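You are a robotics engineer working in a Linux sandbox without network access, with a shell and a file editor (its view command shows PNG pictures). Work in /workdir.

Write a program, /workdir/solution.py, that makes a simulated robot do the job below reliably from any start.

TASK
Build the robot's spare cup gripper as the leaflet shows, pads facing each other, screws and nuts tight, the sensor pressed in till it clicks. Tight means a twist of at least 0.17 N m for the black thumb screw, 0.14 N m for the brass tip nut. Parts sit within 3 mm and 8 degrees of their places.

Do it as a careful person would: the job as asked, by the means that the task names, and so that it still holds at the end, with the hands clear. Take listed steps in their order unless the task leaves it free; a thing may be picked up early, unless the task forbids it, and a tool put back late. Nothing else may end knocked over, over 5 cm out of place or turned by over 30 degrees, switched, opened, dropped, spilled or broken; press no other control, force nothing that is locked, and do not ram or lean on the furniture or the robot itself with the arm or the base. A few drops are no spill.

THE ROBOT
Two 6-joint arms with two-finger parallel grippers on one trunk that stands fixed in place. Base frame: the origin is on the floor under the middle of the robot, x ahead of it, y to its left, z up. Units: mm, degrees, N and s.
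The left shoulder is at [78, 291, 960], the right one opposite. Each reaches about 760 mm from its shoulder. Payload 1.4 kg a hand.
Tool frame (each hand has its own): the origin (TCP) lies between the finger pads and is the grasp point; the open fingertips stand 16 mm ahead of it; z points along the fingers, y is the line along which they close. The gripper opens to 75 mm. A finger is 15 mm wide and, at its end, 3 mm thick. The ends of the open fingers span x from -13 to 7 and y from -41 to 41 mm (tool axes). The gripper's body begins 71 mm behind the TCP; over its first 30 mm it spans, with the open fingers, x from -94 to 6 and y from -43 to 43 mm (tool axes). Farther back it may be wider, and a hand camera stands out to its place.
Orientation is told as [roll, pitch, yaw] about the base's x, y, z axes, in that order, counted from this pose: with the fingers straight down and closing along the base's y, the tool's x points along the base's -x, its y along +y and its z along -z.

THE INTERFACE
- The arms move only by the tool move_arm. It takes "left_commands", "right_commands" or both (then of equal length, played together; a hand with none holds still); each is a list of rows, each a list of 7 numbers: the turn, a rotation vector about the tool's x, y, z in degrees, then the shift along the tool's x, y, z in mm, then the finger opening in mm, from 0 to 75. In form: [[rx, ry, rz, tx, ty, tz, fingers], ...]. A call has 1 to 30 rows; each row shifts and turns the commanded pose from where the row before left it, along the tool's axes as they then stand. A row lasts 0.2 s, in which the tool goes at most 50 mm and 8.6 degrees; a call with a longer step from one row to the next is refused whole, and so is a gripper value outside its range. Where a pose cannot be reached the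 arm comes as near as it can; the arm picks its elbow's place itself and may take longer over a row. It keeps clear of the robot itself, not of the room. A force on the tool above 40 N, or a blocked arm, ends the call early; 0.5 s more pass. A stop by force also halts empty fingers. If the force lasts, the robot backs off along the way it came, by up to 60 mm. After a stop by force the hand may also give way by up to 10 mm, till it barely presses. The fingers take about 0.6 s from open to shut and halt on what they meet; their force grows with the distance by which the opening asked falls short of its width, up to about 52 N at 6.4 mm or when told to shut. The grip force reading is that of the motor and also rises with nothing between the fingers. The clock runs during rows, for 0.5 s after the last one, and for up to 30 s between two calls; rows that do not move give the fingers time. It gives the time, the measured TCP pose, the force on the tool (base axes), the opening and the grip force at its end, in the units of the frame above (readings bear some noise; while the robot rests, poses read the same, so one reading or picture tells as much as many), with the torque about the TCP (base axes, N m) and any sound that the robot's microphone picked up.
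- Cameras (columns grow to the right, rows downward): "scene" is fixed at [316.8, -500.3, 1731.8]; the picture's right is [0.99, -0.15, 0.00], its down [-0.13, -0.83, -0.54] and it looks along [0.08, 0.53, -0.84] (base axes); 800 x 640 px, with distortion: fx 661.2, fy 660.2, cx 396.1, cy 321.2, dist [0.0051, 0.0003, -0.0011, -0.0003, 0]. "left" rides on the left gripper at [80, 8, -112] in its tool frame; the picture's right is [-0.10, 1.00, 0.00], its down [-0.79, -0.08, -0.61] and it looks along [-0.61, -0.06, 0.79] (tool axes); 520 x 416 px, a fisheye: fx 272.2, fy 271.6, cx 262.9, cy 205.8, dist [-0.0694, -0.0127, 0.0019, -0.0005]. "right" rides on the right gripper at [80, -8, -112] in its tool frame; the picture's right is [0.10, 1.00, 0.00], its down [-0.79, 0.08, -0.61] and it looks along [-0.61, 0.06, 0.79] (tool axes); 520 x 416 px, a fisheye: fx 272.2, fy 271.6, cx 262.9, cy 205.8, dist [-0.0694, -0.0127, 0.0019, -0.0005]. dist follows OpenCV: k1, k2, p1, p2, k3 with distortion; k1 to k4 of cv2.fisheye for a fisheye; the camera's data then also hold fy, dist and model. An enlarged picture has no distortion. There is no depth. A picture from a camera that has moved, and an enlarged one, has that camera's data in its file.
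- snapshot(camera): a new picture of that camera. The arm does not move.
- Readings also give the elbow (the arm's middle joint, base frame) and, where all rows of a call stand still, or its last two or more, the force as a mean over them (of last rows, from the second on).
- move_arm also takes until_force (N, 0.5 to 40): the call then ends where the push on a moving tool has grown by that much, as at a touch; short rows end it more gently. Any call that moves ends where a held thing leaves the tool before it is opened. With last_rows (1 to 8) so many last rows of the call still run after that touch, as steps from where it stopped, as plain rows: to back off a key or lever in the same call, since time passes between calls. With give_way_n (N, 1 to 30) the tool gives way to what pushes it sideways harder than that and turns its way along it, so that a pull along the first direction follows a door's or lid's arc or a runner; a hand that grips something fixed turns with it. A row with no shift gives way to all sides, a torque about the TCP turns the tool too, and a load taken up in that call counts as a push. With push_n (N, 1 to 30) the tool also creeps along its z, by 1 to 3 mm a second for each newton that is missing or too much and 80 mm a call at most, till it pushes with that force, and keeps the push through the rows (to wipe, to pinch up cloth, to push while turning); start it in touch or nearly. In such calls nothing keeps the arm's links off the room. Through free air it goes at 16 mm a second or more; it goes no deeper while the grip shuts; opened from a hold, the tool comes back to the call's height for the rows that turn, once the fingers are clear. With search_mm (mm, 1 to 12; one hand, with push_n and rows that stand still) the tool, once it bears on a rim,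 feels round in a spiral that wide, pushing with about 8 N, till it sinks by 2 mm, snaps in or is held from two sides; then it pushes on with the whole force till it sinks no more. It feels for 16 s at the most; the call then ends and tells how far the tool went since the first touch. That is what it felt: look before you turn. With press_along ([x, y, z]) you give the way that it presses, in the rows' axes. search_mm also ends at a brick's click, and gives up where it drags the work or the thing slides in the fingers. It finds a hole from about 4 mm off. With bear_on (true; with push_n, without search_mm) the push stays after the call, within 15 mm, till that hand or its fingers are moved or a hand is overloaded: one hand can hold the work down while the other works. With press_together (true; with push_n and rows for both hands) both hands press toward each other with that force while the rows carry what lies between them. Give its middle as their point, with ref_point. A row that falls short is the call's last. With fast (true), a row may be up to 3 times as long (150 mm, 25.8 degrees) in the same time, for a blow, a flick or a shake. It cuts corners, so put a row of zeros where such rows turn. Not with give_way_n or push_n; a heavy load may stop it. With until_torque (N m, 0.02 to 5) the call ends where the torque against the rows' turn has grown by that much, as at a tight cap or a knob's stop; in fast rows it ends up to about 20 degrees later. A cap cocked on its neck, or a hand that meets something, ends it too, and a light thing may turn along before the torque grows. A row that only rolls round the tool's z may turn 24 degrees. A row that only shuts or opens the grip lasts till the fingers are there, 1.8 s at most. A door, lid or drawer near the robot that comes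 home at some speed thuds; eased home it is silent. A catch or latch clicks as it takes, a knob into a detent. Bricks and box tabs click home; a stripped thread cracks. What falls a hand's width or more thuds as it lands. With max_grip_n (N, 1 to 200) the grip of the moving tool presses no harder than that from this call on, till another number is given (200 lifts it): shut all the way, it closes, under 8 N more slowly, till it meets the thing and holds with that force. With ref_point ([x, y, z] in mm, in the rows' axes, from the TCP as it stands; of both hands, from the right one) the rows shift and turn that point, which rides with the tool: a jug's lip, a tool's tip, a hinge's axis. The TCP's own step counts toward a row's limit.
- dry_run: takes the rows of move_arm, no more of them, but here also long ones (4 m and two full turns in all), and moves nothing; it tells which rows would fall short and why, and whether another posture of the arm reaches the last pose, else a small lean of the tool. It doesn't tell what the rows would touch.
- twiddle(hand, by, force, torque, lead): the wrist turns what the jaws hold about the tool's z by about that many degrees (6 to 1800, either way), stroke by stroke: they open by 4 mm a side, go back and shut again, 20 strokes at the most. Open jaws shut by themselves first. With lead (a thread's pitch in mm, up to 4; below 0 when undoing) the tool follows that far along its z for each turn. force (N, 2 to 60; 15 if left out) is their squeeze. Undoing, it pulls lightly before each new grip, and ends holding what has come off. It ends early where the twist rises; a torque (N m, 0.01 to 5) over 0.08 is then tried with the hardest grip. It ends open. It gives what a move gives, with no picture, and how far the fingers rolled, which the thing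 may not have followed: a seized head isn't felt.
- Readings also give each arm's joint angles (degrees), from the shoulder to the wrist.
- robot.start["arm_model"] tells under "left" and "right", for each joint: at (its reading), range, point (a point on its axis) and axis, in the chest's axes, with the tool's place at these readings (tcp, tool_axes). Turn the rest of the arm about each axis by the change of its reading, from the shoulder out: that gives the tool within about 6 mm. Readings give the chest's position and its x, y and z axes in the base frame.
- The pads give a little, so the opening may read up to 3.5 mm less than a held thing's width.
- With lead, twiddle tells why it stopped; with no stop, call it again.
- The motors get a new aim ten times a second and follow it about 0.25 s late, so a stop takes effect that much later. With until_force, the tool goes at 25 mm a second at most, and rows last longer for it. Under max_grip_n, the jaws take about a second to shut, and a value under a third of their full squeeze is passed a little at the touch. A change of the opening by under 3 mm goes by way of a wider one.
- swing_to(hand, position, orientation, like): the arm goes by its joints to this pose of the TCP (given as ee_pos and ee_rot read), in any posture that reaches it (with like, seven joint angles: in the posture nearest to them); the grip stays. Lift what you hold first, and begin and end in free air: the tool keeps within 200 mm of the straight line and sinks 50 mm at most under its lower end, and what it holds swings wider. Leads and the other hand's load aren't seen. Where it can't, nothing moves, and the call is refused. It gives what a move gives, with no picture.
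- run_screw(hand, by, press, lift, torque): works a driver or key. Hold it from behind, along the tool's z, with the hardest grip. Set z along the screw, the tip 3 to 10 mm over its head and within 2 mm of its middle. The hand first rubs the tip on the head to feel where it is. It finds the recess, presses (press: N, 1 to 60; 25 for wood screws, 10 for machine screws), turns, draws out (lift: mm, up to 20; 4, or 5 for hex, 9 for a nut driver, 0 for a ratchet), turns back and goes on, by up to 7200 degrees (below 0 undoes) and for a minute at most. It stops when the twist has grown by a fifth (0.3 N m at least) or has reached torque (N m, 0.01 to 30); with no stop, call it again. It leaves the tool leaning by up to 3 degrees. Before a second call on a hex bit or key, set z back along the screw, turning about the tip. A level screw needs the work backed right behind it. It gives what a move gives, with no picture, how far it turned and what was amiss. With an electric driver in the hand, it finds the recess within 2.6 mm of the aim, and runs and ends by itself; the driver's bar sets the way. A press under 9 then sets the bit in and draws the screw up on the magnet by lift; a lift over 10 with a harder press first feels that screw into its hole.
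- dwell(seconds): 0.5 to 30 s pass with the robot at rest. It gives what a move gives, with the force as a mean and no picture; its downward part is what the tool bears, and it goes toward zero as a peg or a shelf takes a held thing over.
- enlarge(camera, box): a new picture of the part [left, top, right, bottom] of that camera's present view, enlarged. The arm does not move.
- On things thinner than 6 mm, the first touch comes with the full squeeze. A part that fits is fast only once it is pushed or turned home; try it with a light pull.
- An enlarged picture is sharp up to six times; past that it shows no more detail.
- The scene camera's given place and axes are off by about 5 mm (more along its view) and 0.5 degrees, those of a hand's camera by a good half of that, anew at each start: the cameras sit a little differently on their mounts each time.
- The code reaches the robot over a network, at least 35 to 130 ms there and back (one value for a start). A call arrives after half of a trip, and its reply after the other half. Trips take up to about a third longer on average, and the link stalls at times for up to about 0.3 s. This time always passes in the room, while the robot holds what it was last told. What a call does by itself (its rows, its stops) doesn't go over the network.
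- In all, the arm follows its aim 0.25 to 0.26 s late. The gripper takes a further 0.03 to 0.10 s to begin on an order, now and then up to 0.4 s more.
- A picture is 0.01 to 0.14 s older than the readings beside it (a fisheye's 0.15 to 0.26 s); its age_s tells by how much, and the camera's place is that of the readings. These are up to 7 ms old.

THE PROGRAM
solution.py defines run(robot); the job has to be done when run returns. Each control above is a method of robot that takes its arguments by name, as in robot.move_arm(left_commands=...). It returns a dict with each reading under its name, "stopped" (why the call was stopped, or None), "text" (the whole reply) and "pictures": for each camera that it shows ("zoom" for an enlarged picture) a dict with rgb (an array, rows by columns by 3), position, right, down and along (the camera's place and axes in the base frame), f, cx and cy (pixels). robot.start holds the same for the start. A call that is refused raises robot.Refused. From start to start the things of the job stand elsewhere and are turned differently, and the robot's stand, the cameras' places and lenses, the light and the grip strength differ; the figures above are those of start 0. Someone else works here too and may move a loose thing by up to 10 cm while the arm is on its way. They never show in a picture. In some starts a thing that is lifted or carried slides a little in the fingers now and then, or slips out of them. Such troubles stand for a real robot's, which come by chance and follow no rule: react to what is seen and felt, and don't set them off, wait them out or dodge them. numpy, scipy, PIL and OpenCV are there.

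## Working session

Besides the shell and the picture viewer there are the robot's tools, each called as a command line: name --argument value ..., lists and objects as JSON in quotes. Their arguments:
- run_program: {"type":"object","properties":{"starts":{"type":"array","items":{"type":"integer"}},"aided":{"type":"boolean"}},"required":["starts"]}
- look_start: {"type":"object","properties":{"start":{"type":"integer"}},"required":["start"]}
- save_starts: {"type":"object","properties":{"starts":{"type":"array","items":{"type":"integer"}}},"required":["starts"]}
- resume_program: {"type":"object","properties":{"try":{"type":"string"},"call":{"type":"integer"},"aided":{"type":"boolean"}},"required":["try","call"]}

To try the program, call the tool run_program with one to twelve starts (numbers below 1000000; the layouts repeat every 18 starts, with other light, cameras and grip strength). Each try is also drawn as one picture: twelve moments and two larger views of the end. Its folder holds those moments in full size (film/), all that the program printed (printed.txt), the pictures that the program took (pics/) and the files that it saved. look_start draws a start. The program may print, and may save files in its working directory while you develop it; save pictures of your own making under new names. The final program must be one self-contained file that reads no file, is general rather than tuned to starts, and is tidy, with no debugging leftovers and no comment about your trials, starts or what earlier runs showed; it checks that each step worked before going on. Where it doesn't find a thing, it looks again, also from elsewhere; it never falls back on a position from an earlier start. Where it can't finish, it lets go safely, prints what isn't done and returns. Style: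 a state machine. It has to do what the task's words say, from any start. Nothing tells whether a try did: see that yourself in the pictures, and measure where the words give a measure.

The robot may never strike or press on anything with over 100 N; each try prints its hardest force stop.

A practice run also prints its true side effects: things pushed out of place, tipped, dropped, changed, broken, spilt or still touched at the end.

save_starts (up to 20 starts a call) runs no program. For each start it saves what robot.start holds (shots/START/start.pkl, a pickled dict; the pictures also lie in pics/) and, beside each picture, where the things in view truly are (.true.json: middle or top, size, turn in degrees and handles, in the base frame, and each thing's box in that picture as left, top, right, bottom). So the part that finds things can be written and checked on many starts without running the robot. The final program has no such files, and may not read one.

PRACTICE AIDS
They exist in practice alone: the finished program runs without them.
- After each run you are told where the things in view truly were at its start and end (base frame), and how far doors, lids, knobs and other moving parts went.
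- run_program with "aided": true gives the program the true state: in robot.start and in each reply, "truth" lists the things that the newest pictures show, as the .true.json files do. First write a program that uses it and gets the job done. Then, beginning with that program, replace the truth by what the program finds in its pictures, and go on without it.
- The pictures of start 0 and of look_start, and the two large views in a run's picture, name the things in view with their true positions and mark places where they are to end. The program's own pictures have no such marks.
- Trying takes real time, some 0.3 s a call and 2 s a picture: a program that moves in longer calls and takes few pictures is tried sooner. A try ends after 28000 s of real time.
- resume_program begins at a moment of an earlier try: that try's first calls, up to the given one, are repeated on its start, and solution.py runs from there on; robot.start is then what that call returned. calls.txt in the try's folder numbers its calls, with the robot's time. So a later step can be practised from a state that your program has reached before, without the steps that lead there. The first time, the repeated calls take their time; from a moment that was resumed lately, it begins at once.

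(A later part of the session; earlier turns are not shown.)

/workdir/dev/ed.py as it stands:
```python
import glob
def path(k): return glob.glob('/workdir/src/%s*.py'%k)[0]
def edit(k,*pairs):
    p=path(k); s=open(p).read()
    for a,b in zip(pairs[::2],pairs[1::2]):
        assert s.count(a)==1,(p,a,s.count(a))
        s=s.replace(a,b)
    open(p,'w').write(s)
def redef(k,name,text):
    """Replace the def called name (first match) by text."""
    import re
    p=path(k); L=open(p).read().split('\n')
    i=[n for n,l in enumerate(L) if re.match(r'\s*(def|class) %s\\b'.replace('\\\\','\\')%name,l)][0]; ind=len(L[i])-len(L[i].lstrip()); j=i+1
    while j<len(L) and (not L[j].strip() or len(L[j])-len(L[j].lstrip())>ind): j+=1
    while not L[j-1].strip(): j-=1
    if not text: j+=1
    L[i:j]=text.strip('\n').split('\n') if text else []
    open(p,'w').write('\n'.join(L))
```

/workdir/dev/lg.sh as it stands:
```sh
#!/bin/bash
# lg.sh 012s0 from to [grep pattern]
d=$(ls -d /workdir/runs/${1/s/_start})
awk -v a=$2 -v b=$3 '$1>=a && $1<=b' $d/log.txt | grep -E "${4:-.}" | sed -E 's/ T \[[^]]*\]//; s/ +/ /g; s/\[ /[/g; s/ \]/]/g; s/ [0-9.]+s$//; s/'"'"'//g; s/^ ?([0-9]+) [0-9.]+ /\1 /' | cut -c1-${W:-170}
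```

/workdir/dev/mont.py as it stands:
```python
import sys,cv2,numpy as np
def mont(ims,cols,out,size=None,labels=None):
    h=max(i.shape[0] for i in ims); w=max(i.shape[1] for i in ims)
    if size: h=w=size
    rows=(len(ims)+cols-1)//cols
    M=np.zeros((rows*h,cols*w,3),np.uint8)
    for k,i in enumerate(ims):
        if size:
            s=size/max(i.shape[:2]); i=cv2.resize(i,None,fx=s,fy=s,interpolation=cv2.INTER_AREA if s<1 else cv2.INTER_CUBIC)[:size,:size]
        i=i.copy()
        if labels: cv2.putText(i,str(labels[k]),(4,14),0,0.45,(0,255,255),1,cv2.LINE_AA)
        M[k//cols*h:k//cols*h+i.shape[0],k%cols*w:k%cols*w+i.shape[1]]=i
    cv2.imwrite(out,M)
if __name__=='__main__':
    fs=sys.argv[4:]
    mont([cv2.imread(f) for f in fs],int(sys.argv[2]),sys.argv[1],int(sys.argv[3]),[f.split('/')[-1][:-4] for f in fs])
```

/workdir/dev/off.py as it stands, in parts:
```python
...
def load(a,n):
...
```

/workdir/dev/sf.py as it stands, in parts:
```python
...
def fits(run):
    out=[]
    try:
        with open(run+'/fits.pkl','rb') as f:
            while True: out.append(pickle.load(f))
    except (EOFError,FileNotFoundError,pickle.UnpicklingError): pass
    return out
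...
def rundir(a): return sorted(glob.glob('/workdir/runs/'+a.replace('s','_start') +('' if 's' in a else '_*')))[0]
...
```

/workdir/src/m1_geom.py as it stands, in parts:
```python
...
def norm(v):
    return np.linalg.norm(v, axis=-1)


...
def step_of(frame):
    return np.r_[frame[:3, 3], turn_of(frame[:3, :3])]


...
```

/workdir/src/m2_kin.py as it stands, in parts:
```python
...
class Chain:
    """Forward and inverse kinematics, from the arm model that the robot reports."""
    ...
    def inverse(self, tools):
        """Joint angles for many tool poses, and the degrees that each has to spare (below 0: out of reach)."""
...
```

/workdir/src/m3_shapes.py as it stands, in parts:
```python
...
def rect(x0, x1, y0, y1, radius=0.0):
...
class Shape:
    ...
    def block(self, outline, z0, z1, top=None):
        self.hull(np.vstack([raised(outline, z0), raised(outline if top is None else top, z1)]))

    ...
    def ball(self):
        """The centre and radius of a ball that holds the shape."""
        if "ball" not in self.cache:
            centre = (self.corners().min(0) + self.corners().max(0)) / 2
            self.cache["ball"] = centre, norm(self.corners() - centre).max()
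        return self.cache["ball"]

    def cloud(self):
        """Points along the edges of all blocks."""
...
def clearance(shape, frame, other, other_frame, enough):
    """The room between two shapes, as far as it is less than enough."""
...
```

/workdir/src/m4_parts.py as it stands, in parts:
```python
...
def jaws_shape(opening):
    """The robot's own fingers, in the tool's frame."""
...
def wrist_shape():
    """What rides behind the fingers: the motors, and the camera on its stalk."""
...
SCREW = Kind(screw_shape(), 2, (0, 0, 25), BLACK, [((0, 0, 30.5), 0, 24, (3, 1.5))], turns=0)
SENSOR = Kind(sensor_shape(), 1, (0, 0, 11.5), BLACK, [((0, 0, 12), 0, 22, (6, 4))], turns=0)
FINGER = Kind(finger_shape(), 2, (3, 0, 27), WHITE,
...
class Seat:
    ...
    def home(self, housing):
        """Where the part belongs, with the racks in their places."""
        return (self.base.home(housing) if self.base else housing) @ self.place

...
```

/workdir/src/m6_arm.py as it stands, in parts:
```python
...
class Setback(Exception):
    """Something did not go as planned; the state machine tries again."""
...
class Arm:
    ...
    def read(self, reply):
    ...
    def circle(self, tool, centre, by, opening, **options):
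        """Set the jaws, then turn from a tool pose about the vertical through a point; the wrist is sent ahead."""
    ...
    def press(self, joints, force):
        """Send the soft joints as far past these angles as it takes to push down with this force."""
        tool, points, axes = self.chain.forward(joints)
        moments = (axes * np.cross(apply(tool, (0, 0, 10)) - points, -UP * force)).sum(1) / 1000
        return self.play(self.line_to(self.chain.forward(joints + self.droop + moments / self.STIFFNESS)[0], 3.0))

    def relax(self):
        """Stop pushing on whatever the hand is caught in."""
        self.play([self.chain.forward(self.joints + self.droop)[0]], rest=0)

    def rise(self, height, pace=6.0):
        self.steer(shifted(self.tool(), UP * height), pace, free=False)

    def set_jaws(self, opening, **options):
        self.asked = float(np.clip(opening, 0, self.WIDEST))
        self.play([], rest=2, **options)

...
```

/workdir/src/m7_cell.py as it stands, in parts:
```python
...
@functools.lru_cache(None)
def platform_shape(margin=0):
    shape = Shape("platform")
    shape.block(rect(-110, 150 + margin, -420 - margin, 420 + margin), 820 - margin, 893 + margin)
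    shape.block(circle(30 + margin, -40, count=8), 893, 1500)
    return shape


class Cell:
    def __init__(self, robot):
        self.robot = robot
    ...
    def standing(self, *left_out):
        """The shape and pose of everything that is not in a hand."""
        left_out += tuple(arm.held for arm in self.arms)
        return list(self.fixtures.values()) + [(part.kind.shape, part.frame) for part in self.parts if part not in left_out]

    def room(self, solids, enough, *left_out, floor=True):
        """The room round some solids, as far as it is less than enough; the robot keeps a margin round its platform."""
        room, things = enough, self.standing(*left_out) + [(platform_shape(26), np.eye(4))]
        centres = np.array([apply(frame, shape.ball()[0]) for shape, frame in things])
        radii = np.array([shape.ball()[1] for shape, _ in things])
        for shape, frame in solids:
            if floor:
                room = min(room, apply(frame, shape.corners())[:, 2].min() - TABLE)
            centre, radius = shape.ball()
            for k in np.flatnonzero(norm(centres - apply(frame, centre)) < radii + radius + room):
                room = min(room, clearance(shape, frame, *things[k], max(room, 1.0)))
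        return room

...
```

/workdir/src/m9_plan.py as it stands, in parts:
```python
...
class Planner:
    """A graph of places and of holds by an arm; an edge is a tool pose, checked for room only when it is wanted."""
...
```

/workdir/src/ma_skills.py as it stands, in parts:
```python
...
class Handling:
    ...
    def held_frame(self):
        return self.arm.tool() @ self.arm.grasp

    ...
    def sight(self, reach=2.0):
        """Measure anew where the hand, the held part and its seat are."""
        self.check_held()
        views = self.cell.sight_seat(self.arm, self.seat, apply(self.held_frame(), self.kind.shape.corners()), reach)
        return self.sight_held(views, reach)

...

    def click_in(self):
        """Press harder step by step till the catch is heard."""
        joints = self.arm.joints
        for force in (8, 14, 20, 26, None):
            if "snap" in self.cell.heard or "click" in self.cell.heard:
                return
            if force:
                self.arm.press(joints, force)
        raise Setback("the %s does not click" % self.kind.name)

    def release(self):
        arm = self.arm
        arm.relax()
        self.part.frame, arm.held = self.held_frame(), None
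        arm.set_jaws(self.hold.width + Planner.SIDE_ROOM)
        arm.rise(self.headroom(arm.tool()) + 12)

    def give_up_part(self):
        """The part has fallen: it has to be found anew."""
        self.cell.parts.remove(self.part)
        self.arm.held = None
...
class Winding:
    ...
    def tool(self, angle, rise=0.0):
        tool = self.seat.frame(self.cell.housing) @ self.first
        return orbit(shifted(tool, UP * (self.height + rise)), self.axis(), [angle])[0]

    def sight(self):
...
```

```bash
cd /workdir && W=120 dev/lg.sh 029s104 838 871 | grep -v "fit "; W=120 dev/lg.sh 029s104 914 924 | grep -v "fit "; W=120 dev/lg.sh 029s104 1006 1027 | grep -v "fit \|grasp"; OMP_NUM_THREADS=1 python dev/sf.py 029s104 5 330 r840:841 r860:868 r916:917
```

```text
838 l 1 settle<bring [304.4 449.4 835.8] F [0.8 1. -0.7] op 20.3 59.0 
839 l 6 sink<enter [304.5 449.5 831.] F [1.5 1.8 9.4] op 20.3 59.0 {until_force: 16} 
841 grasp change [-0.12 -0.07 0.26 0.05 -0.11 -0.11]
841 DIP 0 5 [-0.16 -0.36 2.86 0.02 0.23 -0.09] [1.5 1.8 9.4]
842 l 3 sink<insert [304.4 450.1 830.6] F [2.4 1.6 15.2] op 20.3 58.7 {until_force: 16} 
842 SUNK [-0.19 0.22 2.47] [2.4 1.6 15.2]
842 STATE click sensor real 41
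843 l 6 press<click_in [305.4 450.7 830.8] F [-0.8 -0.2 9.] op 20.3 58.4 
844 l 5 press<click_in [306.2 449.9 830.1] F [-1.4 -0.1 15.6] op 20.3 59.3 
845 l 5 press<click_in [306.5 450.4 829.6] F [-2. -1.1 19.6] op 20.3 59.1 
846 l 5 press<click_in [306.9 450.3 828.9] F [-4.5 -1. 25.6] op 20.3 58.9 
846 SETBACK the sensor does not click
846 STATE recover sensor real 49
846 STATE put_back sensor real 49
847 l 2 relax<put_back [304.5 450.9 831.2] F [-0.8 0.2 5.1] op 20.3 58.9 
848 l 6 rise<put_back [303.8 450.7 845.2] F [0.9 0.3 -1.1] op 20.3 59.4 
849 l 26 swing<travel [558.7 410.5 781.9] F [0.5 -0.3 1.] op 20.3 58.9 
850 l 1 settle<travel [557.9 409.9 781.5] F [3.8 1.4 -1.] op 20.3 59.1 
851 grasp change [0.1 0.06 -0.31 -0.24 -0.01 -0.14]
852 l 2 settle<set_down [556.7 410.4 765.] F [-0.5 0. 0.8] op 20.3 59.0 
853 l 16 set_down<put_back [556.8 409.4 761.7] F [1.3 1.6 2.2] op 20.3 58.7 {until_force: 4} stopped in row 8 (left hand
854 l 1 relax<release [557.2 409.1 762.5] F [-1.4 0. -0.8] op 20.3 58.8 
855 l 2 set_jaws<release [555.3 408.4 760.6] F [4. 1.4 -1.5] op 28.4 0.0 
856 l 7 rise<release [554.7 406.9 793.] F [0.1 0.1 -1.4] op 28.4 0.0 
856 STATE choose real 64
856 PLAN sensor left cost 2.3 lean 10.000000000000028 True
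856 STATE pick sensor real 65
857 l 3 swing<travel [554.7 408.4 792.9] F [-0.8 0. -1.2] op 34.4 0.0 
858 l 1 settle<travel [556.7 407.7 794.5] F [0.8 -0.9 -2.1] op 34.4 0.0 
860 l 1 settle<pick [556.7 409.2 786.7] F [-1. -0.3 1.4] op 34.4 0.1 
861 l 1 settle<pick [557.2 409.2 786.2] F [1.1 -0.5 1.1] op 34.4 0.0 
862 l 2 settle<pick [557.6 409.9 772.] F [-0.8 0.2 1.8] op 34.4 0.1 
864 l 1 settle<pick [557.7 411.3 767.2] F [-2.7 -0.5 0.3] op 34.4 0.1 
865 l 1 settle<pick [558. 411.3 766.3] F [1.7 0.1 0.4] op 34.4 0.0 
866 l 1 settle<pick [556.7 411.1 765.6] F [0.8 0.9 -0.1] op 34.4 0.1 
867 l 1 settle<pick [557.8 412.1 767.6] F [-3.5 -2. 0.6] op 34.4 0.0 
867 astray [-0.42 0.76 1.41 0.6 0.06 0.02]
868 l 2 set_jaws<pick [557.4 411.9 767.8] F [-3.8 -1.9 0.2] op 20.3 59.2 {max_grip_n: 200} 
869 l 9 rise<pick [556.5 412.8 796.6] F [0.8 0.5 -0.2] op 0.0 40.5 
869 SETBACK the sensor slipped out of the jaws
869 STATE recover sensor real 74
870 l 2 set_jaws<give_up_part [557.2 411.8 798.7] F [-0.7 0.1 -1.5] op 28.1 0.0 
870 STATE take_stock real 75
871 l 19 swing<park [79.4 492.1 991.8] F [0.5 1.2 -0.4] op 28.1 0.1 
914 grasp change [0.25 0.04 -0.39 0.1 0.21 -0.04]
914 align [0.39 0.36 7.2] [-0.12 0.27 0.13]
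915 l 6 sink<enter [304. 450.8 831.7] F [2.1 1.8 10.2] op 20.3 58.5 {until_force: 16} 
917 grasp change [-0.17 -0.03 0.24 0.03 -0.14 -0.02]
917 DIP 0 5 [0.05 0.07 1.37 -0.12 -0.23 0.07] [2.1 1.8 10.2]
918 l 3 sink<insert [304.1 450.6 831.3] F [-1.1 1.4 12.8] op 20.3 59.2 {until_force: 16} 
918 SUNK [-0.03 0.08 0.99] [-1.1 1.4 12.8]
918 STATE click sensor real 141
919 l 3 press<click_in [304.5 450.5 831.5] F [0.1 1.5 12.5] op 20.3 58.9 
920 l 3 press<click_in [304.5 450.4 831.4] F [0. 3. 14.3] op 20.3 59.2 
921 l 3 press<click_in [304.7 450.4 830.9] F [-1.9 1.7 19.2] op 20.3 58.3 
922 l 3 press<click_in [304.8 450.4 830.4] F [-2.4 2.4 24.4] op 20.3 59.1 
922 SETBACK the sensor does not click
922 STATE recover sensor real 149
922 STATE put_back sensor real 149
923 l 1 relax<put_back [304.4 450.4 832.] F [-2.1 0.4 4.4] op 20.3 58.8 
924 l 7 rise<put_back [303.9 449.8 847.2] F [-0.6 1.3 -0.6] op 20.3 59.4 
1006 l 21 sink<insert [340.2 412.4 871.7] F [0.9 0.2 11.3] op 23.4 59.0 {until_force: 16} 
1006 SUNK [-1.12 -0.32 -0.49] [0.9 0.2 11.3]
1007 l 1 relax<centre_rack [340.2 412.3 872.1] F [-1. -0.9 6.1] op 23.4 59.1 
1009 centre 1.1253374574129957
1010 l 2 centre_rack<insert [341. 411.2 872.] F [-1. 0.3 2.9] op 23.4 58.8 
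1011 l 1 relax<centre_rack [340.8 411.4 872.3] F [-0.7 0.4 2.4] op 23.4 59.2 
1013 centre 1.1260899379613112
1014 l 2 centre_rack<insert [341.3 411.1 872.] F [-3. -0.4 3.2] op 23.4 58.4 
1015 l 1 relax<centre_rack [341. 411.5 872.4] F [1.5 0.6 1.9] op 23.4 58.7 
1017 centre 1.0240934695160837
1018 l 2 centre_rack<insert [341.3 411.1 872.1] F [-2.5 -0.7 1.3] op 23.4 59.1 
1019 l 1 relax<centre_rack [341.1 411.5 872.1] F [1.9 0.5 5.2] op 23.4 58.4 
1021 centre 1.0230392372978394
1022 l 2 centre_rack<insert [341.4 411. 872.] F [-2. 0.3 3.3] op 23.4 59.1 
1023 l 1 relax<centre_rack [341.2 411.5 872.4] F [0.4 1.1 2.2] op 23.4 59.3 
1025 centre 0.9964026143708732
1026 l 2 centre_rack<insert [341.5 411. 872.1] F [-2.1 -0.4 1.3] op 23.4 58.6 
1026 STATE let_go finger real 287
1027 l 1 relax<release [341.2 411.5 872.4] F [1.7 1.4 2.3] op 23.4 59.1 
```

View /workdir/view/m.png

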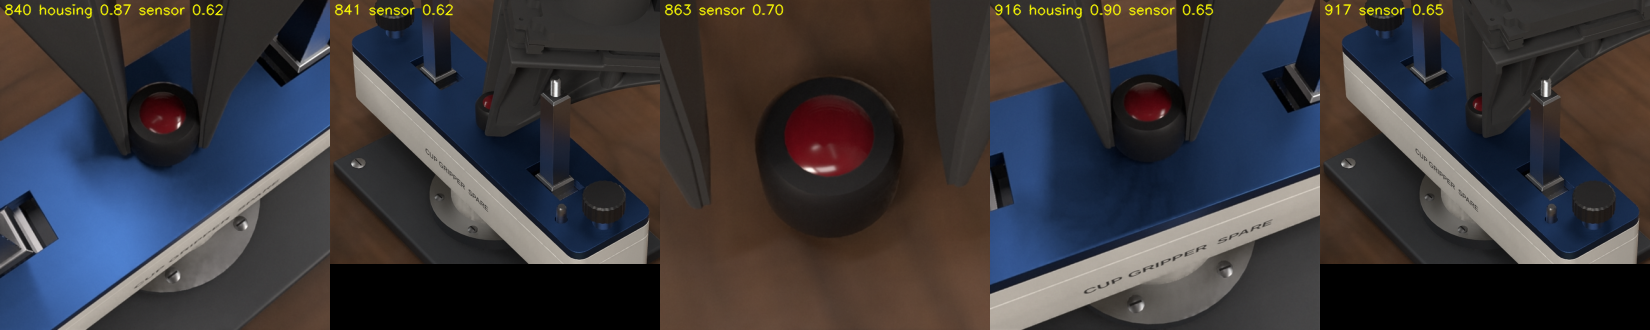

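```bash
cd /workdir && cat > dev/d_dry2.py <<'E'
from off import *
import re
from scipy.optimize import least_squares
out,model,chest=pickle.load(open('/workdir/runs/026_start0/dry.pkl','rb'))
A=[];B=[];sb=[]
for side,way,t in out:
    g=re.findall(r'row (\d+): [^;]*; short by ([0-9.]+)',t)
    if g and int(g[0][0])>6: k=int(g[0][0])-1; A.append(way[k-1]); B.append(way[k]); sb.append(float(g[0][1]))
A=np.array(A);B=np.array(B); sb=np.array(sb); print(np.percentile(sb,[0,10,25,50,75,90,100]))
def boxd(C,p):
    d=np.stack([C[...,0]-p[0],abs(C[...,1])-p[1],np.maximum(C[...,2]-p[3],p[2]-C[...,2])],-1)
    return norm(np.maximum(d,0))+np.minimum(d.max(-1),0)
def ap(T,P): return np.einsum('nij,kj->nki',T[:,:3,:3],P)+T[:,None,:3,3]
J=m.jaws_shape(40).cloud(); J75=m.jaws_shape(75).cloud()
def f1(T,p): return boxd(ap(T,J),p).min(1)-p[4]
def f2(T,p): return boxd(ap(T,J75),p).min(1)-p[4]
def f3(T,p):
    S=p[4:].reshape(-1,4); S=np.vstack([S,S*[1,-1,1,1]]); return (boxd(ap(T,S[:,:3]),p)-S[:,3]).min(1)
for f,p in ((f1,[15]),(f2,[15]),(f3,[0,30,0,20,-20,30,-40,30,0,30,-80,30,-80,30,-80,30,-44,0,-150,50])):
    def res(p): return np.minimum(f(A,p),0)+np.maximum(f(B,p),0)+0.1*(f(A,p)+f(B,p))
    r=least_squares(res,np.r_[150,420,820,893,p],loss='soft_l1',f_scale=2); e=res(r.x); print(r.x.round(1),np.percentile(e,[0,5,25,50,75,95,100]))
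for k in np.argsort(-abs(e))[:12]: print(e[k].round(1),sb[k],B[k][:3,3],B[k][:3,0],B[k][:3,2])
E
OMP_NUM_THREADS=1 python dev/d_dry2.py
```

```text
[ 3.  4.  6.  8. 11. 12. 13.]
[     24.      335.6  162727.7 -161014.8  161871.5] [-0.29 -0.23 -0.16 -0.09  0.04  0.5   3.28]
[241.2 508.  740.7 935.7 -76.1] [-21.97  -3.66  -0.63  -0.08   0.47  32.71 109.96]
[ 156.2  422.   739.4  868.1   12.7   42.6   -6.7    4.8    0.7   34.9   -8.    19.8    2.4   32.   -75.1   33.8  -54.9   32.6  -72.    40.   -47.     3.6 -128.6   42.5] [-18.3   -8.07  -1.16  -0.02   1.18  26.85  95.76]
95.8 4.0 [ 296.79 -340.49  758.44] [-0.94 -0.02 -0.33] [ 0.33 -0.15 -0.93]
88.3 4.0 [  82.91 -549.17  778.25] [-0.03  0.97 -0.22] [-0.45 -0.21 -0.87]
77.7 9.0 [ 255.92 -341.37  871.28] [-0.91  0.18 -0.39] [ 0.35 -0.2  -0.91]
75.2 6.0 [ 260.19 -301.65  874.47] [-0.92  0.13 -0.36] [ 0.38  0.27 -0.89]
62.9 5.0 [289.08 372.01 767.29] [-0.73 -0.61 -0.32] [ 0.36  0.06 -0.93]
59.0 5.0 [ 228.13 -326.64  871.94] [-0.97  0.14 -0.19] [ 0.11 -0.46 -0.88]
58.2 5.0 [ 257.4  -266.84  862.25] [-0.93  0.23 -0.3 ] [ 0.37  0.37 -0.86]
53.0 5.0 [247.88 329.42 853.59] [-0.94  0.18 -0.28] [ 0.32  0.22 -0.92]
47.7 9.0 [250.03 291.87 852.23] [-0.93 -0.17 -0.33] [ 0.37 -0.32 -0.87]
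47.2 6.0 [232.18 352.92 843.98] [-1.    0.07 -0.06] [ 0.09  0.42 -0.91]
36.7 12.0 [267.91 227.29 790.65] [-0.6  -0.64 -0.48] [ 0.31  0.37 -0.88]
36.7 4.0 [216.56 333.73 840.85] [-0.99  0.1  -0.13] [ 0.13  0.03 -0.99]
```

```bash
cd /workdir && python - <<'E'
s=open('dev/d_dry2.py').read()
s=s.replace("def boxd","""ch={s:m.Chain(model[s],np.array(chest)) for s in ('left','right')}
ok=np.array([ch['left' if b[1,3]>0 else 'right'].inverse(b)[1][0]>7 for b in B]); A,B,sb=A[ok],B[ok],sb[ok]; print(ok.sum())
def boxd""",1)
s=s.replace("loss='soft_l1'","bounds=(np.r_[100,380,780,840,np.array(p)-30],np.r_[170,440,860,920,np.array(p)+30]),loss='soft_l1'")
s=s.replace("B[k][:3,2])","B[k][:3,2],ch['left' if B[k][1,3]>0 else 'right'].inverse(B[k])[0][0].round())")
open('dev/d_dry2.py','w').write(s)
E
OMP_NUM_THREADS=1 python dev/d_dry2.py
```

```text
[ 3.  4.  6.  8. 11. 12. 13.]
242
[170.  436.2 807.4 869.2   2.6] [-22.1   -9.65  -0.85   0.04   0.92  32.74 101.01]
[170.  437.3 791.3 868.7  -6.1] [-24.27  -3.    -0.73  -0.16   0.44  39.49 111.45]
[ 156.8  422.6  795.3  868.1    8.5   37.1    0.6   11.5  -11.9   33.6  -35.    27.5    8.2   37.   -75.9   27.   -54.2   31.1  -71.    40.5  -49.7   19.4 -124.1   29.5] [-14.71  -6.86  -0.95  -0.08   0.83  29.51  96.16]
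96.2 4.0 [ 296.79 -340.49  758.44] [-0.94 -0.02 -0.33] [ 0.33 -0.15 -0.93] [ -4.  12. 152.  -5.  98.  -5.]
88.4 4.0 [  82.91 -549.17  778.25] [-0.03  0.97 -0.22] [-0.45 -0.21 -0.87] [-69.  21. 134.  22. 119.  22.]
79.5 9.0 [ 255.92 -341.37  871.28] [-0.91  0.18 -0.39] [ 0.35 -0.2  -0.91] [ -5. -23. 149.  33. 100.   5.]
75.4 6.0 [ 260.19 -301.65  874.47] [-0.92  0.13 -0.36] [ 0.38  0.27 -0.89] [-16. -20. 147.  35.  69.  -8.]
61.4 5.0 [289.08 372.01 767.29] [-0.73 -0.61 -0.32] [ 0.36  0.06 -0.93] [-24.   9. 153.  -3.  85.  15.]
57.6 5.0 [ 257.4  -266.84  862.25] [-0.93  0.23 -0.3 ] [ 0.37  0.37 -0.86] [-12. -18. 151.  29.  64.   2.]
56.8 5.0 [ 228.13 -326.64  871.94] [-0.97  0.14 -0.19] [ 0.11 -0.46 -0.88] [ 13. -10. 142.  48. 118.  24.]
53.0 5.0 [247.88 329.42 853.59] [-0.94  0.18 -0.28] [ 0.32  0.22 -0.92] [  5. -19. 151.  30. 104.  -6.]
47.4 9.0 [250.03 291.87 852.23] [-0.93 -0.17 -0.33] [ 0.37 -0.32 -0.87] [-17. -18. 152.  29.  66.  -7.]
47.3 6.0 [232.18 352.92 843.98] [-1.    0.07 -0.06] [ 0.09  0.42 -0.91] [  5.  -5. 146.  36. 115.   1.]
39.1 4.0 [216.56 333.73 840.85] [-0.99  0.1  -0.13] [ 0.13  0.03 -0.99] [ -8. -15. 150.  37.  91. -14.]
35.2 12.0 [267.91 227.29 790.65] [-0.6  -0.64 -0.48] [ 0.31  0.37 -0.88] [ 30.   4. 149.  22. 118.  76.]
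```

```bash
cd /workdir && python - <<'E'
s=open('dev/d_dry2.py').read()
s=s[:s.index('J=m.jaws')]+'''
W=m.wrist_shape().cloud(); b=ch['left'].base
def base(C,p):
    d=np.stack([np.hypot(C[...,0]-b[0],abs(C[...,1])-b[1])-p[5],C[...,2]-1100],-1)
    return norm(np.maximum(d,0))+np.minimum(d.max(-1),0)
for op in (0,40,75):
    J=np.vstack([m.jaws_shape(op).cloud(),W])
    def f(T,p): C=ap(T,J); return np.minimum(boxd(C,p),base(C,p)).min(1)-p[4]
    def res(p): return np.minimum(f(A,p),0)+np.maximum(f(B,p),0)+0.1*(f(A,p)+f(B,p))
    r=least_squares(res,np.r_[150,420,830,865,15,45],bounds=([100,380,780,840,0,10],[170,440,860,920,40,90]),loss='soft_l1',f_scale=2); e=res(r.x); print(op,r.x.round(1),np.percentile(e,[0,5,25,50,75,95,100]))
for k in np.argsort(-abs(e))[:8]:
    C=ap(B[k:k+1],J)[0]; print(e[k].round(1),B[k][:3,3],J[boxd(C,r.x).argmin()],boxd(C,r.x).min(),base(C,r.x).min(),ch['left' if B[k][1,3]>0 else 'right'].inverse(B[k])[0][0].round())
'''
open('dev/d_dry2.py','w').write(s)
E
OMP_NUM_THREADS=1 python dev/d_dry2.py
```

```text
[ 3.  4.  6.  8. 11. 12. 13.]
242
0 [170.  439.9 783.5 862.2   4.3  44. ] [-32.23 -17.27  -4.55  -0.14   6.22  20.7   23.91]
40 [170.  439.9 799.6 859.9   0.8  46.5] [-26.57 -11.55  -1.32   0.12   1.19   6.62   8.96]
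75 [161.3 430.6 790.1 858.6   0.1  47.7] [-23.58  -9.47  -0.4    0.04   0.48   3.31   8.48]
-23.6 [ -54.2  -499.73  766.46] [-94.  -62.5 -54. ] -27.55246599074985 135.37046458164315 [-133.   28.  128.   40.   87.   84.]
-19.5 [180.44 507.5  789.4 ] [ 100.8  -23.  -115.2] -19.790171283244604 55.669390867844186 [-69.   1. 156.  -1.  70. -29.]
-15.9 [248.81 233.27 776.8 ] [  97.2  -23.  -110.8] -17.624711885093916 29.217688212598233 [ 31.  -4. 167.  -7.  96. -31.]
-15.4 [ -38.95 -518.76  761.52] [-94.  -62.5 -72. ] -21.095574205147273 117.97742313529643 [-130.   14.  151.    6.   82.   76.]
-14.2 [273.59 213.98 756.21] [ -77.94  -33.94 -154.09] -17.37395890294374 98.18146330266804 [ 55.  27. 155.  -8. 123. -64.]
-14.0 [ -34.75 -509.69  775.78] [-94.  -62.5 -72. ] -19.998342463221206 126.21286734974656 [-134.   24.  135.   32.   77.   71.]
-13.7 [-43.06 494.06 770.56] [-94.   62.5 -72. ] -19.500099740203837 115.18386522209393 [-136.   22.  137.   27.   79.   55.]
-12.2 [ 231.41 -244.64  819.61] [  90.  -23. -102.] 11.893780585286777 -18.861185378078492 [ -1. -22. 164.  14.  72.  11.]
```

```bash
cd /workdir/dev && python - <<'E'
from ed import *
edit('m7','''        """The room round some solids, as far as it is less than enough; the robot keeps a margin round its platform."""
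        room, things = enough, self.standing(*left_out) + [(platform_shape(26), np.eye(4))]
''','''        """The room round some solids, as far as it is less than enough. From itself the robot keeps wide open jaws off."""
        room, things = enough, self.standing(*left_out)
''','''            centre, radius = shape.ball()
            for k in''','''            room = min(room, clearance(jaws_shape(75) if shape.name == "jaws" else shape, frame, platform_shape(14), np.eye(4), max(room, 1.0)))
            centre, radius = shape.ball()
            for k in''')
redef('m7','platform_shape','''
def platform_shape(margin=0):
    shape = Shape("platform")
    shape.block(rect(-110, 150 + margin, -420 - margin, 420 + margin), 800 - margin, 848 + margin)
    shape.block(circle(30 + margin, -40, count=8), 848, 1500)
    for y in (-300, 300):
        shape.block(circle(38 + margin, 60, y, 12), 848, 1000)
    return shape
''')
edit('m4','[((0, 0, 12), 0, 22, (6, 4))]','[((0, 0, 13), 0, 22, (3.5, 2))]')
redef('ma','click_in','''
    def click_in(self):
        """Press harder step by step till the catch is heard. Jaws that may bear on the cover take hold higher up."""
        arm = self.arm
        for _ in range(3):
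            joints = arm.joints
            for force in (0, 10, 17, 24):
                if force:
                    arm.press(joints, force)
                if "snap" in self.cell.heard or "click" in self.cell.heard:
                    return
            arm.relax()
            frame = self.held_frame()
            arm.set_jaws(self.hold.width + Planner.SIDE_ROOM)
            arm.rise(3.0)
            arm.set_jaws(0)
            arm.grasp = inv(arm.tool()) @ frame
            self.sight()
        raise Setback("the %s does not click" % self.kind.name)
''')
E
grep -n "lru_cache" -A1 ../src/m7_cell.py
```

```text
25:@functools.lru_cache(None)
26-def platform_shape(margin=0):
```

resume_program --try "024_start104" --call 807 --aided true

```text
start 104: the program ran to its end; ended at 1529 s after 554 calls; force stops 0; side effects: none; picture: runs/030_start104/film.png
truly, at the start (base frame, mm): brass pinion middle [375.0, 558.0, 745.0], turned 25.0 degrees; blue cover middle [40.0, 576.0, 755.0], turned -51.0 degrees; jaw rack middle [152.0, 675.0, 786.0], turned -91.0 degrees; steel dowel middle [326.0, 227.0, 759.0], turned -41.0 degrees; white finger middle [200.0, 363.0, 768.0], turned 106.0 degrees; orange pad middle [569.0, 255.0, 762.0], turned 23.0 degrees; grey tip plate middle [499.0, 416.0, 744.0], turned 36.0 degrees; jaw rack middle [345.0, 603.0, 786.0], turned 45.0 degrees; steel dowel middle [364.0, 194.0, 759.0], turned -41.0 degrees; white finger middle [495.0, 259.0, 768.0], turned -36.0 degrees; orange pad middle [598.0, 210.0, 762.0], turned -143.0 degrees; grey tip plate middle [263.0, 336.0, 744.0], turned 22.0 degrees; cup sensor middle [559.0, 404.0, 750.0], turned 53.0 degrees; black thumb screw middle [585.0,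 320.0, 758.0], turned -54.0 degrees; brass tip nut middle [484.0, 361.0, 747.0], turned -48.0 degrees; black thumb screw middle [651.0, 338.0, 758.0], turned 101.0 degrees
truly, at the end (base frame, mm): blue cover middle [304.0, 445.0, 813.0], turned 135.0 degrees; jaw rack middle [316.0, 426.0, 846.0], turned -45.0 degrees; steel dowel middle [353.0, 373.0, 813.0], turned -123.0 degrees; white finger middle [266.0, 484.0, 846.0], turned 136.0 degrees; orange pad middle [333.0, 418.0, 850.0], turned -46.0 degrees; grey tip plate middle [267.0, 483.0, 879.0], turned 135.0 degrees; jaw rack middle [292.0, 465.0, 846.0], turned 135.0 degrees; steel dowel middle [255.0, 519.0, 813.0], turned 46.0 degrees; white finger middle [343.0, 408.0, 846.0], turned -46.0 degrees; orange pad middle [277.0, 474.0, 850.0], turned 136.0 degrees; grey tip plate middle [342.0, 408.0, 879.0], turned -45.0 degrees; cup sensor middle [304.0, 445.0, 820.0], turned -55.0 degrees; black thumb screw middle [376.0, 373.0, 820.0], turned -147.0 degrees; brass tip nut middle [345.0, 405.0, 896.0], turned 16.0 degrees; black thumb screw middle [232.0, 518.0, 820.0], turned 63.0 degrees; brass tip nut middle [216.0, 403.0, 747.0], turned -169.0 degrees
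Setback: the left arm was stopped on its way: stopped in row 13 (left hand): the held thing left the tool; the commanded pose is now the measured one
Setback: the thumb screw is not tight
Setback: the thumb screw is not tight
seated 17 real 1289
```

```bash
cd /workdir; W=200 dev/lg.sh 030s104 0 2900 "WIND|HEIGHT|STROKES|heard|rror|PLAN|DIP|SETB|SEATED|SUNK|centre |NO H" | cut -c1-110
```

```text
836 DIP 0 5 [-0.24 0.23 1.03 -0.03 0.26 -0.08] [2.4 2.2 8.3]
837 SUNK [-0.5 0.24 0.16] [4.4 2.3 12.9]
847 l 8 press<click_in [305.2 450.4 833.] F [-4.5 -0.9 2.7] op 20.3 59.5 heard: snap
852 SEATED sensor 0.68 [0.1 -0.02 0.23 0.12 0.13 0.23]
852 PLAN finger left cost 0.4 lean 10.000000000000028 True
880 DIP 0 75 [-1.24 -1.41 70.69 0.1 0.28 -1.19] [-1.9 -0.1 -0.9]
888 DIP 0 63 [-0.45 0.36 58.82 0.03 -0.08 -0.28] [-0.3 -0.3 1.1]
889 SUNK [-0.91 -0.15 -0.26] [1. 0.8 8.8]
892 centre 0.7510620629997384
897 SEATED finger 0.33 [1.03 1.74 0.66 1.04 0. -1.02]
897 PLAN finger left cost 2.8 lean 10.000000000000028 True
920 DIP 0 75 [0.35 0.71 69.06 -1.47 -0.15 -0.49] [-0.9 -1. 0.1]
928 DIP 0 63 [-0.3 2.63 63.03 -0.8 0.04 0.12] [1. 0.4 5.]
941 DIP 1 63 [0.89 1.98 62.79 -1. 0.03 -0.36] [2. 1.9 14.3]
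950 DIP 2 63 [-0.16 0.56 59.41 -0.07 0.21 0.32] [0. -0.2 -0.1]
951 SUNK [-0.21 -0.13 -0.33] [1.3 -0.4 4.6]
954 centre -0.17424402526123606
959 SEATED finger 0.8 [0.36 -0.76 0.43 0.12 -0.23 0.41]
959 PLAN pad left cost 1.2 lean 20.00695820008289 True
985 DIP 0 45 [0.74 0.43 39.27 -2.28 -0.2 2.64] [0.1 -0.3 0.2]
986 SUNK [0.74 0.33 -1.05] [-3.1 -0.6 3.7]
989 centre 1.0393477328468124
993 centre -0.03896706941749035
998 SEATED pad 0.56 [2.07 -1.69 0.3 -0.52 -2.4 -0.36]
998 PLAN pad left cost 2.5 lean 30.06171194078408 True
1035 DIP 0 45 [-0.3 0.49 39.4 0.08 -0.11 0.08] [0.5 -0.3 0.9]
1036 SUNK [0.99 -0.47 -1.61] [-0.8 -1.9 5.1]
1039 centre 0.2392728418093934
1044 SEATED pad 0.76 [-0.02 -0.03 -1.55 -0.11 1.53 0.24]
1044 PLAN tip plate left cost 1.3 lean 0.9737638458015851 True
1062 l 23 swing<travel [271.7 388.9 952.6] F [1.2 -0.3 -0.1] op 0.0 43.5 heard: thud | stopped in row 13 (left
1062 SETBACK the left arm was stopped on its way: stopped in row 13 (left hand): the held thing left the tool;
1070 PLAN tip plate left cost 1.4 lean 0.9737638458015851 True
1118 DIP 0 19 [0.22 0.81 14.58 0.33 -0.08 -0.78] [-0.4 -0.2 0.7]
1137 DIP 0 7 [0.56 1.14 7.29 -0.81 0.8 -0.97] [0. 0.2 3.8]
1156 DIP 1 7 [-1.3 0.28 2.9 -0.28 0.08 -0.14] [-0.7 -0.7 0.7]
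1157 SUNK [-1.31 -0.02 0.45] [1. 2. 5.2]
1160 centre -0.5996422078916969
1165 SEATED tip plate 0.79 [0.78 -0.28 0.48 -0.45 0.97 1.62]
1165 PLAN tip plate left cost 4.2 lean 10.000000000000028 False
1185 PLAN tip plate left cost 1.0 lean 0.5085064035663152 True
1221 DIP 0 19 [-0.43 -0.32 12.55 -0.13 -0.08 0.19] [0. 0.4 0.]
1227 DIP 0 7 [-0.73 -1.67 7.44 -0.96 -0.39 -0.4] [-0.8 -1.4 3.6]
1245 DIP 1 7 [-0.49 0.38 1.48 0.27 0.53 -0.99] [-0.6 -0.1 0.6]
1246 SUNK [0.6 -0.92 -1.04] [-1.8 0.2 4.]
1249 centre 0.590700527547424
1254 SEATED tip plate 0.78 [0.48 -0.28 0.42 -0.77 0.29 0.2]
1254 PLAN tip nut left cost 0.7 lean 0.42550839419126874 True
1275 DIP 0 10 [0.06 0.03 6.3 -0.06 0.91 -0.1] [-0.6 -0.3 5.5]
1276 SUNK [-0.5 0.1 6.42] [2.4 -0.1 8.7]
1279 centre 0.6790986790873509
1282 STROKES left 9.999999999999972 130.0
1285 HEIGHT 0.0 [0.13 -0.16 0.03 0.09 0.06 -0.05] 0.564044560316719
1289 WIND 0 24 0.0 [0.01 -0.09 0.19] [1.7 -0.3 -0.4]
1291 WIND 1 30 0.0 [0. -0.12 0.32] [1.4 -0.5 -1.7]
1298 HEIGHT 0.0 [-0.1 0.09 -1.22 0.15 -0.09 -0.07] 0.6020231198824183
1298 SETBACK the thumb screw is not tight
1298 PLAN tip nut left cost 4.4 lean 39.7551624477517 True
1328 DIP 0 10 [-0.8 1.06 4.24 0.06 -0.18 0.1] [2. 0.5 0.8]
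1329 SUNK [0.8 1.51 4.44] [-1.4 -1.2 2.8]
1332 centre -1.7211587141839229
1336 centre -0.3537575981231675
1338 l 2 set_jaws<release [257.4 488.1 915.4] F [0.4 -2.3 0.7] op 28.3 0.1 heard: thud
1339 STROKES left 9.999999999999972 130.0
1343 HEIGHT -1.2183656287967324 [0.11 -0.18 -0.05 0.07 0.14 -0.04] 0.5921107627654629
1351 WIND 0 24 0.0 [0.02 -0.09 0.3] [0.1 0.4 -0.2]
1359 HEIGHT 0.0 [-0.13 0.13 -1.37 0.14 -0.04 -0.07] 0.6066004280233346
1359 SETBACK the thumb screw is not tight
```

```bash
cd /workdir && grep STATE runs/030_start104/log.txt | awk '{printf "%s/%s/%s/%s  ",$1,$2,$4,$NF}' | cut -c1-1500; echo; W=130 dev/lg.sh 030s104 1285 1296 | grep -v "fit "; OMP_NUM_THREADS=1 python dev/sf.py 030s104 5 330 896:897 997:998 1274:1275 1327:1328 1335:1336
```

```text
807/0.0/pick/2  819/990.8/insert/35  837/1007.6/click/86  847/1020.7/let_go/129  852/1024.2/choose/139  852/1024.2/pick/139  867/1042.1/insert/173  892/1064.6/let_go/228  897/1069.1/choose/237  897/1069.1/pick/237  907/1082.7/insert/261  954/1119.1/let_go/368  959/1124.2/choose/379  959/1124.2/pick/379  970/1137.8/insert/399  993/1158.2/let_go/452  998/1162.5/choose/462  998/1162.5/pick/462  1011/1178.0/insert/488  1039/1202.0/let_go/551  1044/1206.2/choose/558  1044/1206.2/pick/559  1061/1224.4/insert/585  1062/1227.8/recover/591  1063/1229.0/take_stock/591  1070/1233.2/choose/605  1070/1233.2/pick/605  1089/1256.0/insert/630  1160/1305.0/let_go/755  1165/1309.0/choose/763  1165/1309.0/pick/765  1178/1327.8/relay/795  1185/1340.5/choose/818  1185/1340.5/pick/819  1199/1355.7/insert/839  1249/1392.8/let_go/964  1254/1396.8/choose/976  1254/1396.8/pick/977  1264/1409.8/insert/1002  1279/1422.0/let_go/1046  1282/1426.4/tighten/1057  1298/1453.2/recover/1121  1298/1453.2/choose/1121  1298/1453.2/pick/1122  1312/1470.0/insert/1148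  1336/1490.1/let_go/1210  1339/1494.2/tighten/1219  1359/1520.7/recover/1277  1359/1520.7/choose/1277  1359/1520.7/finish/1277  

1285 HEIGHT 0.0 [0.13 -0.16 0.03 0.09 0.06 -0.05] 0.564044560316719
1286 l 1 settle<approach [375.3 374.1 854.7] F [-0.1 -0.2 -0.2] op 33.1 0.0 
1287 l 1 settle<approach [377.7 375.6 852.7] F [-2.6 -1.2 0.5] op 33.1 0.0 
1288 l 1 settle<approach [376.7 375.3 844.3] F [-0.1 0.7 0.6] op 33.1 0.1 
1289 l 12 circle<wind [375.9 370.3 847.5] F [1.7 -0.3 -0.4] op 22.7 21.7 {fast: True, max_grip_n: 24} 
1289 WIND 0 24 0.0 [0.01 -0.09 0.19] [1.7 -0.3 -0.4]
1290 l 12 circle<wind [377. 375.2 843.5] F [1.4 0.5 -1.1] op 32.8 0.0 {fast: True, max_grip_n: 200} 
1291 l 12 circle<wind [376. 368.6 846.8] F [1.4 -0.5 -1.7] op 22.7 28.7 {fast: True, max_grip_n: np.int64(30)} 
1291 WIND 1 30 0.0 [0. -0.12 0.32] [1.4 -0.5 -1.7]
1292 l 12 circle<wind [376.4 375.6 844.2] F [2. 0.8 -0.8] op 32.6 0.0 {fast: True, max_grip_n: 200} 
1293 l 12 circle<wind [371.5 355.1 842.9] F [-1.8 -1.3 -0.6] op 0.0 45.4 {fast: True, max_grip_n: np.int64(36)} stopped in row 12 
1294 l 1 relax<withdraw [370.9 354.3 843.5] F [1.6 0.6 -0.9] op 0.0 45.5 
1295 l 2 set_jaws<withdraw [370.7 354.6 843.4] F [2.3 0.8 0.2] op 32.9 0.0 {max_grip_n: 200} 
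1296 l 5 rise<withdraw [370.1 353.6 866.5] F [-0.3 -0.3 -1.1] op 32.9 0.2 
```

View /workdir/view/m.png

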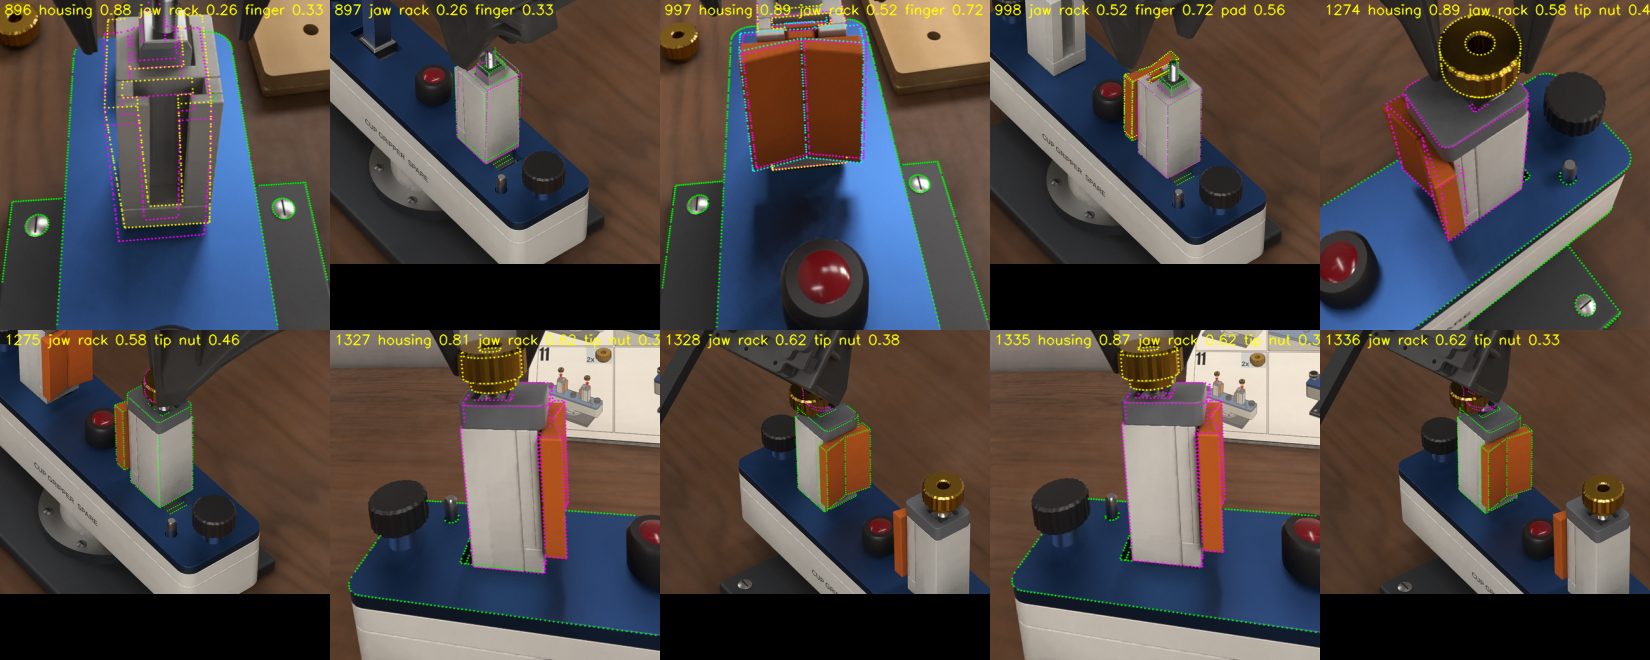

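```bash
cd /workdir && cat > dev/d_tw.py <<'E'
from off import *
job,nm,R=load('030s104',807); H=job.cell.housing
homes=[s.home(H) for s in job.steps[1]]
for r in fits(rundir('030s104')):
    if r['name']=='jaw rack':
        k=int(np.argmin([m.gap(h,r['frame'])[0] for h in homes])); n=r['views'][0]['n']
        print(n,k,len(r['group']),'%.2f'%r['score'],m.step_of(m.inv(homes[k])@r['frame']).round(1),end=' | ' if n%2 else '\n')
E
OMP_NUM_THREADS=1 python dev/d_tw.py | sed -E 's/ +/ /g'; OMP_NUM_THREADS=1 python dev/sf.py 030s104 3 600 891 896 897
```

```text
869 0 1 0.69 [ 0. 0.4 -0.1 0.1 0.3 0.1] | 872 0 1 0.66 [ 0.1 0.3 -0.1 0.1 0.3 0.2]
879 0 1 0.66 [ 0. 0.1 -0.1 -0. 0.4 -0.4] | 883 0 1 0.65 [ 0. 0.3 -0.1 0.1 0.3 0. ] | 887 0 1 0.62 [ 0.1 0.2 -0.1 0.2 0.4 -0. ] | 891 0 1 0.57 [ 0.3 0. 0.1 -0.1 0. -0.3] | 896 0 2 0.28 [ 0.9 0.3 0.5 -0.2 -0. -0.5]
896 0 2 0.26 [ 3.7 -0.8 -0.4 -0.7 0.7 1. ]
910 1 1 0.70 [ 0.8 -0.1 0.1 -0.1 -0.2 0.4]
914 1 1 0.74 [ 0.8 -0. 0. 0.1 -0.2 0.3]
919 1 1 0.76 [ 0.6 0.2 -0.1 0.2 -0. 0.3] | 922 1 1 0.75 [ 0.7 -0.1 -0. 0.2 0.2 0.4]
927 1 1 0.72 [ 0.9 -0.2 0.1 1.4 -0.1 0.5] | 930 1 1 0.75 [ 0.8 -0.2 0. 0.1 -0.1 0.4]
936 1 1 0.75 [ 0.8 -0.1 -0. 0.2 -0.1 0.3]
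940 1 1 0.72 [ 0.8 -0.2 0. 1.6 -0.1 0.4]
940 1 1 0.71 [ 0.8 -0.3 -0. 1.4 -0.3 0.5]
943 1 1 0.75 [ 0.8 -0.3 0.2 0.2 0.1 0.4] | 949 1 1 0.75 [ 0.8 -0.2 0. 0. 0. 0.5] | 953 1 1 0.70 [ 0.2 -0.1 -0. 0.2 0.1 0.2] | 958 1 2 0.75 [ 0.3 -0.9 0.4 -0.2 -0.1 0.2]
973 0 2 0.37 [ 1.2 1.1 0.2 -0.3 0.1 0.6] | 973 0 2 0.29 [ 2.9 -0.5 0.4 -0.9 0.6 1.4] | 978 0 2 0.63 [ 1.6 0.6 -0.4 -0.5 0.1 0.7]
978 0 2 0.61 [ 1.5 0.7 -0.4 -0.3 0.3 0.9]
984 0 2 0.65 [ 1.1 0.8 -0. 0.5 0. -1.1]
988 0 2 0.59 [ 0.5 -0.2 -0.1 -0.1 0.2 -0. ]
992 0 2 0.66 [-0.3 -0.7 0.3 0.1 0.4 0.2]
997 0 3 0.52 [ 0.1 -1.1 0. -0.3 0.4 -0.7] | 1013 1 2 0.76 [-0. -0.4 0. 0.3 0.2 0.1] | 1019 1 2 0.75 [ 0.1 -0.4 0.2 0.5 0.3 0.4] | 1023 1 2 0.72 [ 0.2 -0.6 0.2 -0.2 -0. -0.4] | 1029 1 2 0.76 [ 0.1 -0.5 0.3 -0. 0.2 -0.1] | 1034 1 2 0.77 [-0. -0.5 0.3 0.1 0.3 -0. ]
1038 1 2 0.78 [-0.2 -0.2 0.3 -0.1 0.2 -0.7]
1043 1 3 0.66 [ 0. -0.1 -0.6 -0.2 1. -0.2] | 1093 1 3 0.66 [ 0.1 -0.2 -0.4 0.2 1.1 0.4] | 1099 1 3 0.72 [ 0.1 -0.3 -0.3 0.1 1.1 0.2] | 1105 1 3 0.73 [ 0. -0.2 -0.3 0.4 1.2 0.5] | 1110 1 3 0.76 [ 0.2 -0.3 -0. 0.3 1.2 0.4]
1117 1 3 0.75 [-0. -0.1 -0.4 0.4 1.2 0.5] | 1123 1 3 0.75 [-0. -0.1 -0.3 0.3 1.2 0.4] | 1129 1 3 0.74 [ 0.1 -0.3 -0.2 0.1 1.2 0.3] | 1136 1 3 0.59 [ 0.4 -0.4 -0.2 0.8 0.6 0.5]
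1139 1 3 0.77 [ 0.4 0.1 -0.2 0.5 1. 1.5] | 1145 1 3 0.77 [ 0.2 0. -0.2 0.2 1. 1.5] | 1151 1 3 0.74 [ 0.2 0.1 -0.3 0.3 1. 1.6] | 1155 1 3 0.76 [ 0.6 0.2 -0.4 0.4 0.9 1.8] | 1159 1 3 0.78 [ 0.7 0.3 -0.3 1.2 0.9 1.8] | 1164 1 4 0.61 [ 1.5 -0.1 -0.1 -0.2 -0.3 1.4]
1202 0 3 0.54 [-0.1 -1. 0.4 -0.5 0.3 -1. ]
1208 0 3 0.56 [-0.1 -1. 0.2 -0.4 0.4 -1.1]
1211 0 3 0.55 [-0.2 -1. 0.3 -0.4 0.4 -1.1] | 1214 0 3 0.52 [-0.3 -0.8 0.5 -0.4 0.4 -0.6]
1220 0 3 0.52 [-0.1 -1. 0.2 -0.3 0.5 -0.8]
1223 0 3 0.52 [-0.1 -1. 0.1 -0.2 0.6 -0.9] | 1226 0 3 0.55 [ 0.4 -1.3 -0.2 -0.2 0.5 -0.8]
1229 0 3 0.47 [ 0.3 -1.1 -0.1 -0.2 0.5 -0.4] | 1235 0 3 0.50 [-0.2 -0.8 0.4 -0.2 0.6 -0.7] | 1241 0 3 0.55 [ 0.1 -1.1 -0.1 -0.2 0.6 -1. ] | 1244 0 3 0.45 [ 1. -1.3 -0.2 -0.5 0.1 -0.3]
1248 0 3 0.45 [ 0.9 -1. -0.1 -0.3 -0.3 -0.2]
1253 0 4 0.55 [ 0.5 -0.8 0.3 -0.4 0. 0.1] | 1266 0 4 0.58 [ 1.2 -1.6 -0.5 -0.9 -0.2 -0.3]
1270 0 4 0.57 [ 1.1 -1.5 -0.4 -0.7 -0.1 -0.4]
1274 0 4 0.58 [ 0.3 -1.4 0.1 -1.4 0.2 -0.9]
1278 0 4 0.57 [ 0.4 -1.2 -0. -1.6 0.2 -1. ]
1315 1 4 0.54 [ 1.9 -0.1 0.1 0.3 -0.4 1.7] | 1320 1 4 0.59 [ 1.3 -0.2 0.2 0.1 0.6 1.9]
1327 1 4 0.62 [ 1.1 -0.2 -0. -0.1 0.6 1.8] | 1331 1 4 0.62 [ 1.3 -0.2 0.6 -1.1 0.7 1.6] | 1335 1 4 0.62 [ 1. 0.1 0.4 -1. 0.7 1.6] | 
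```

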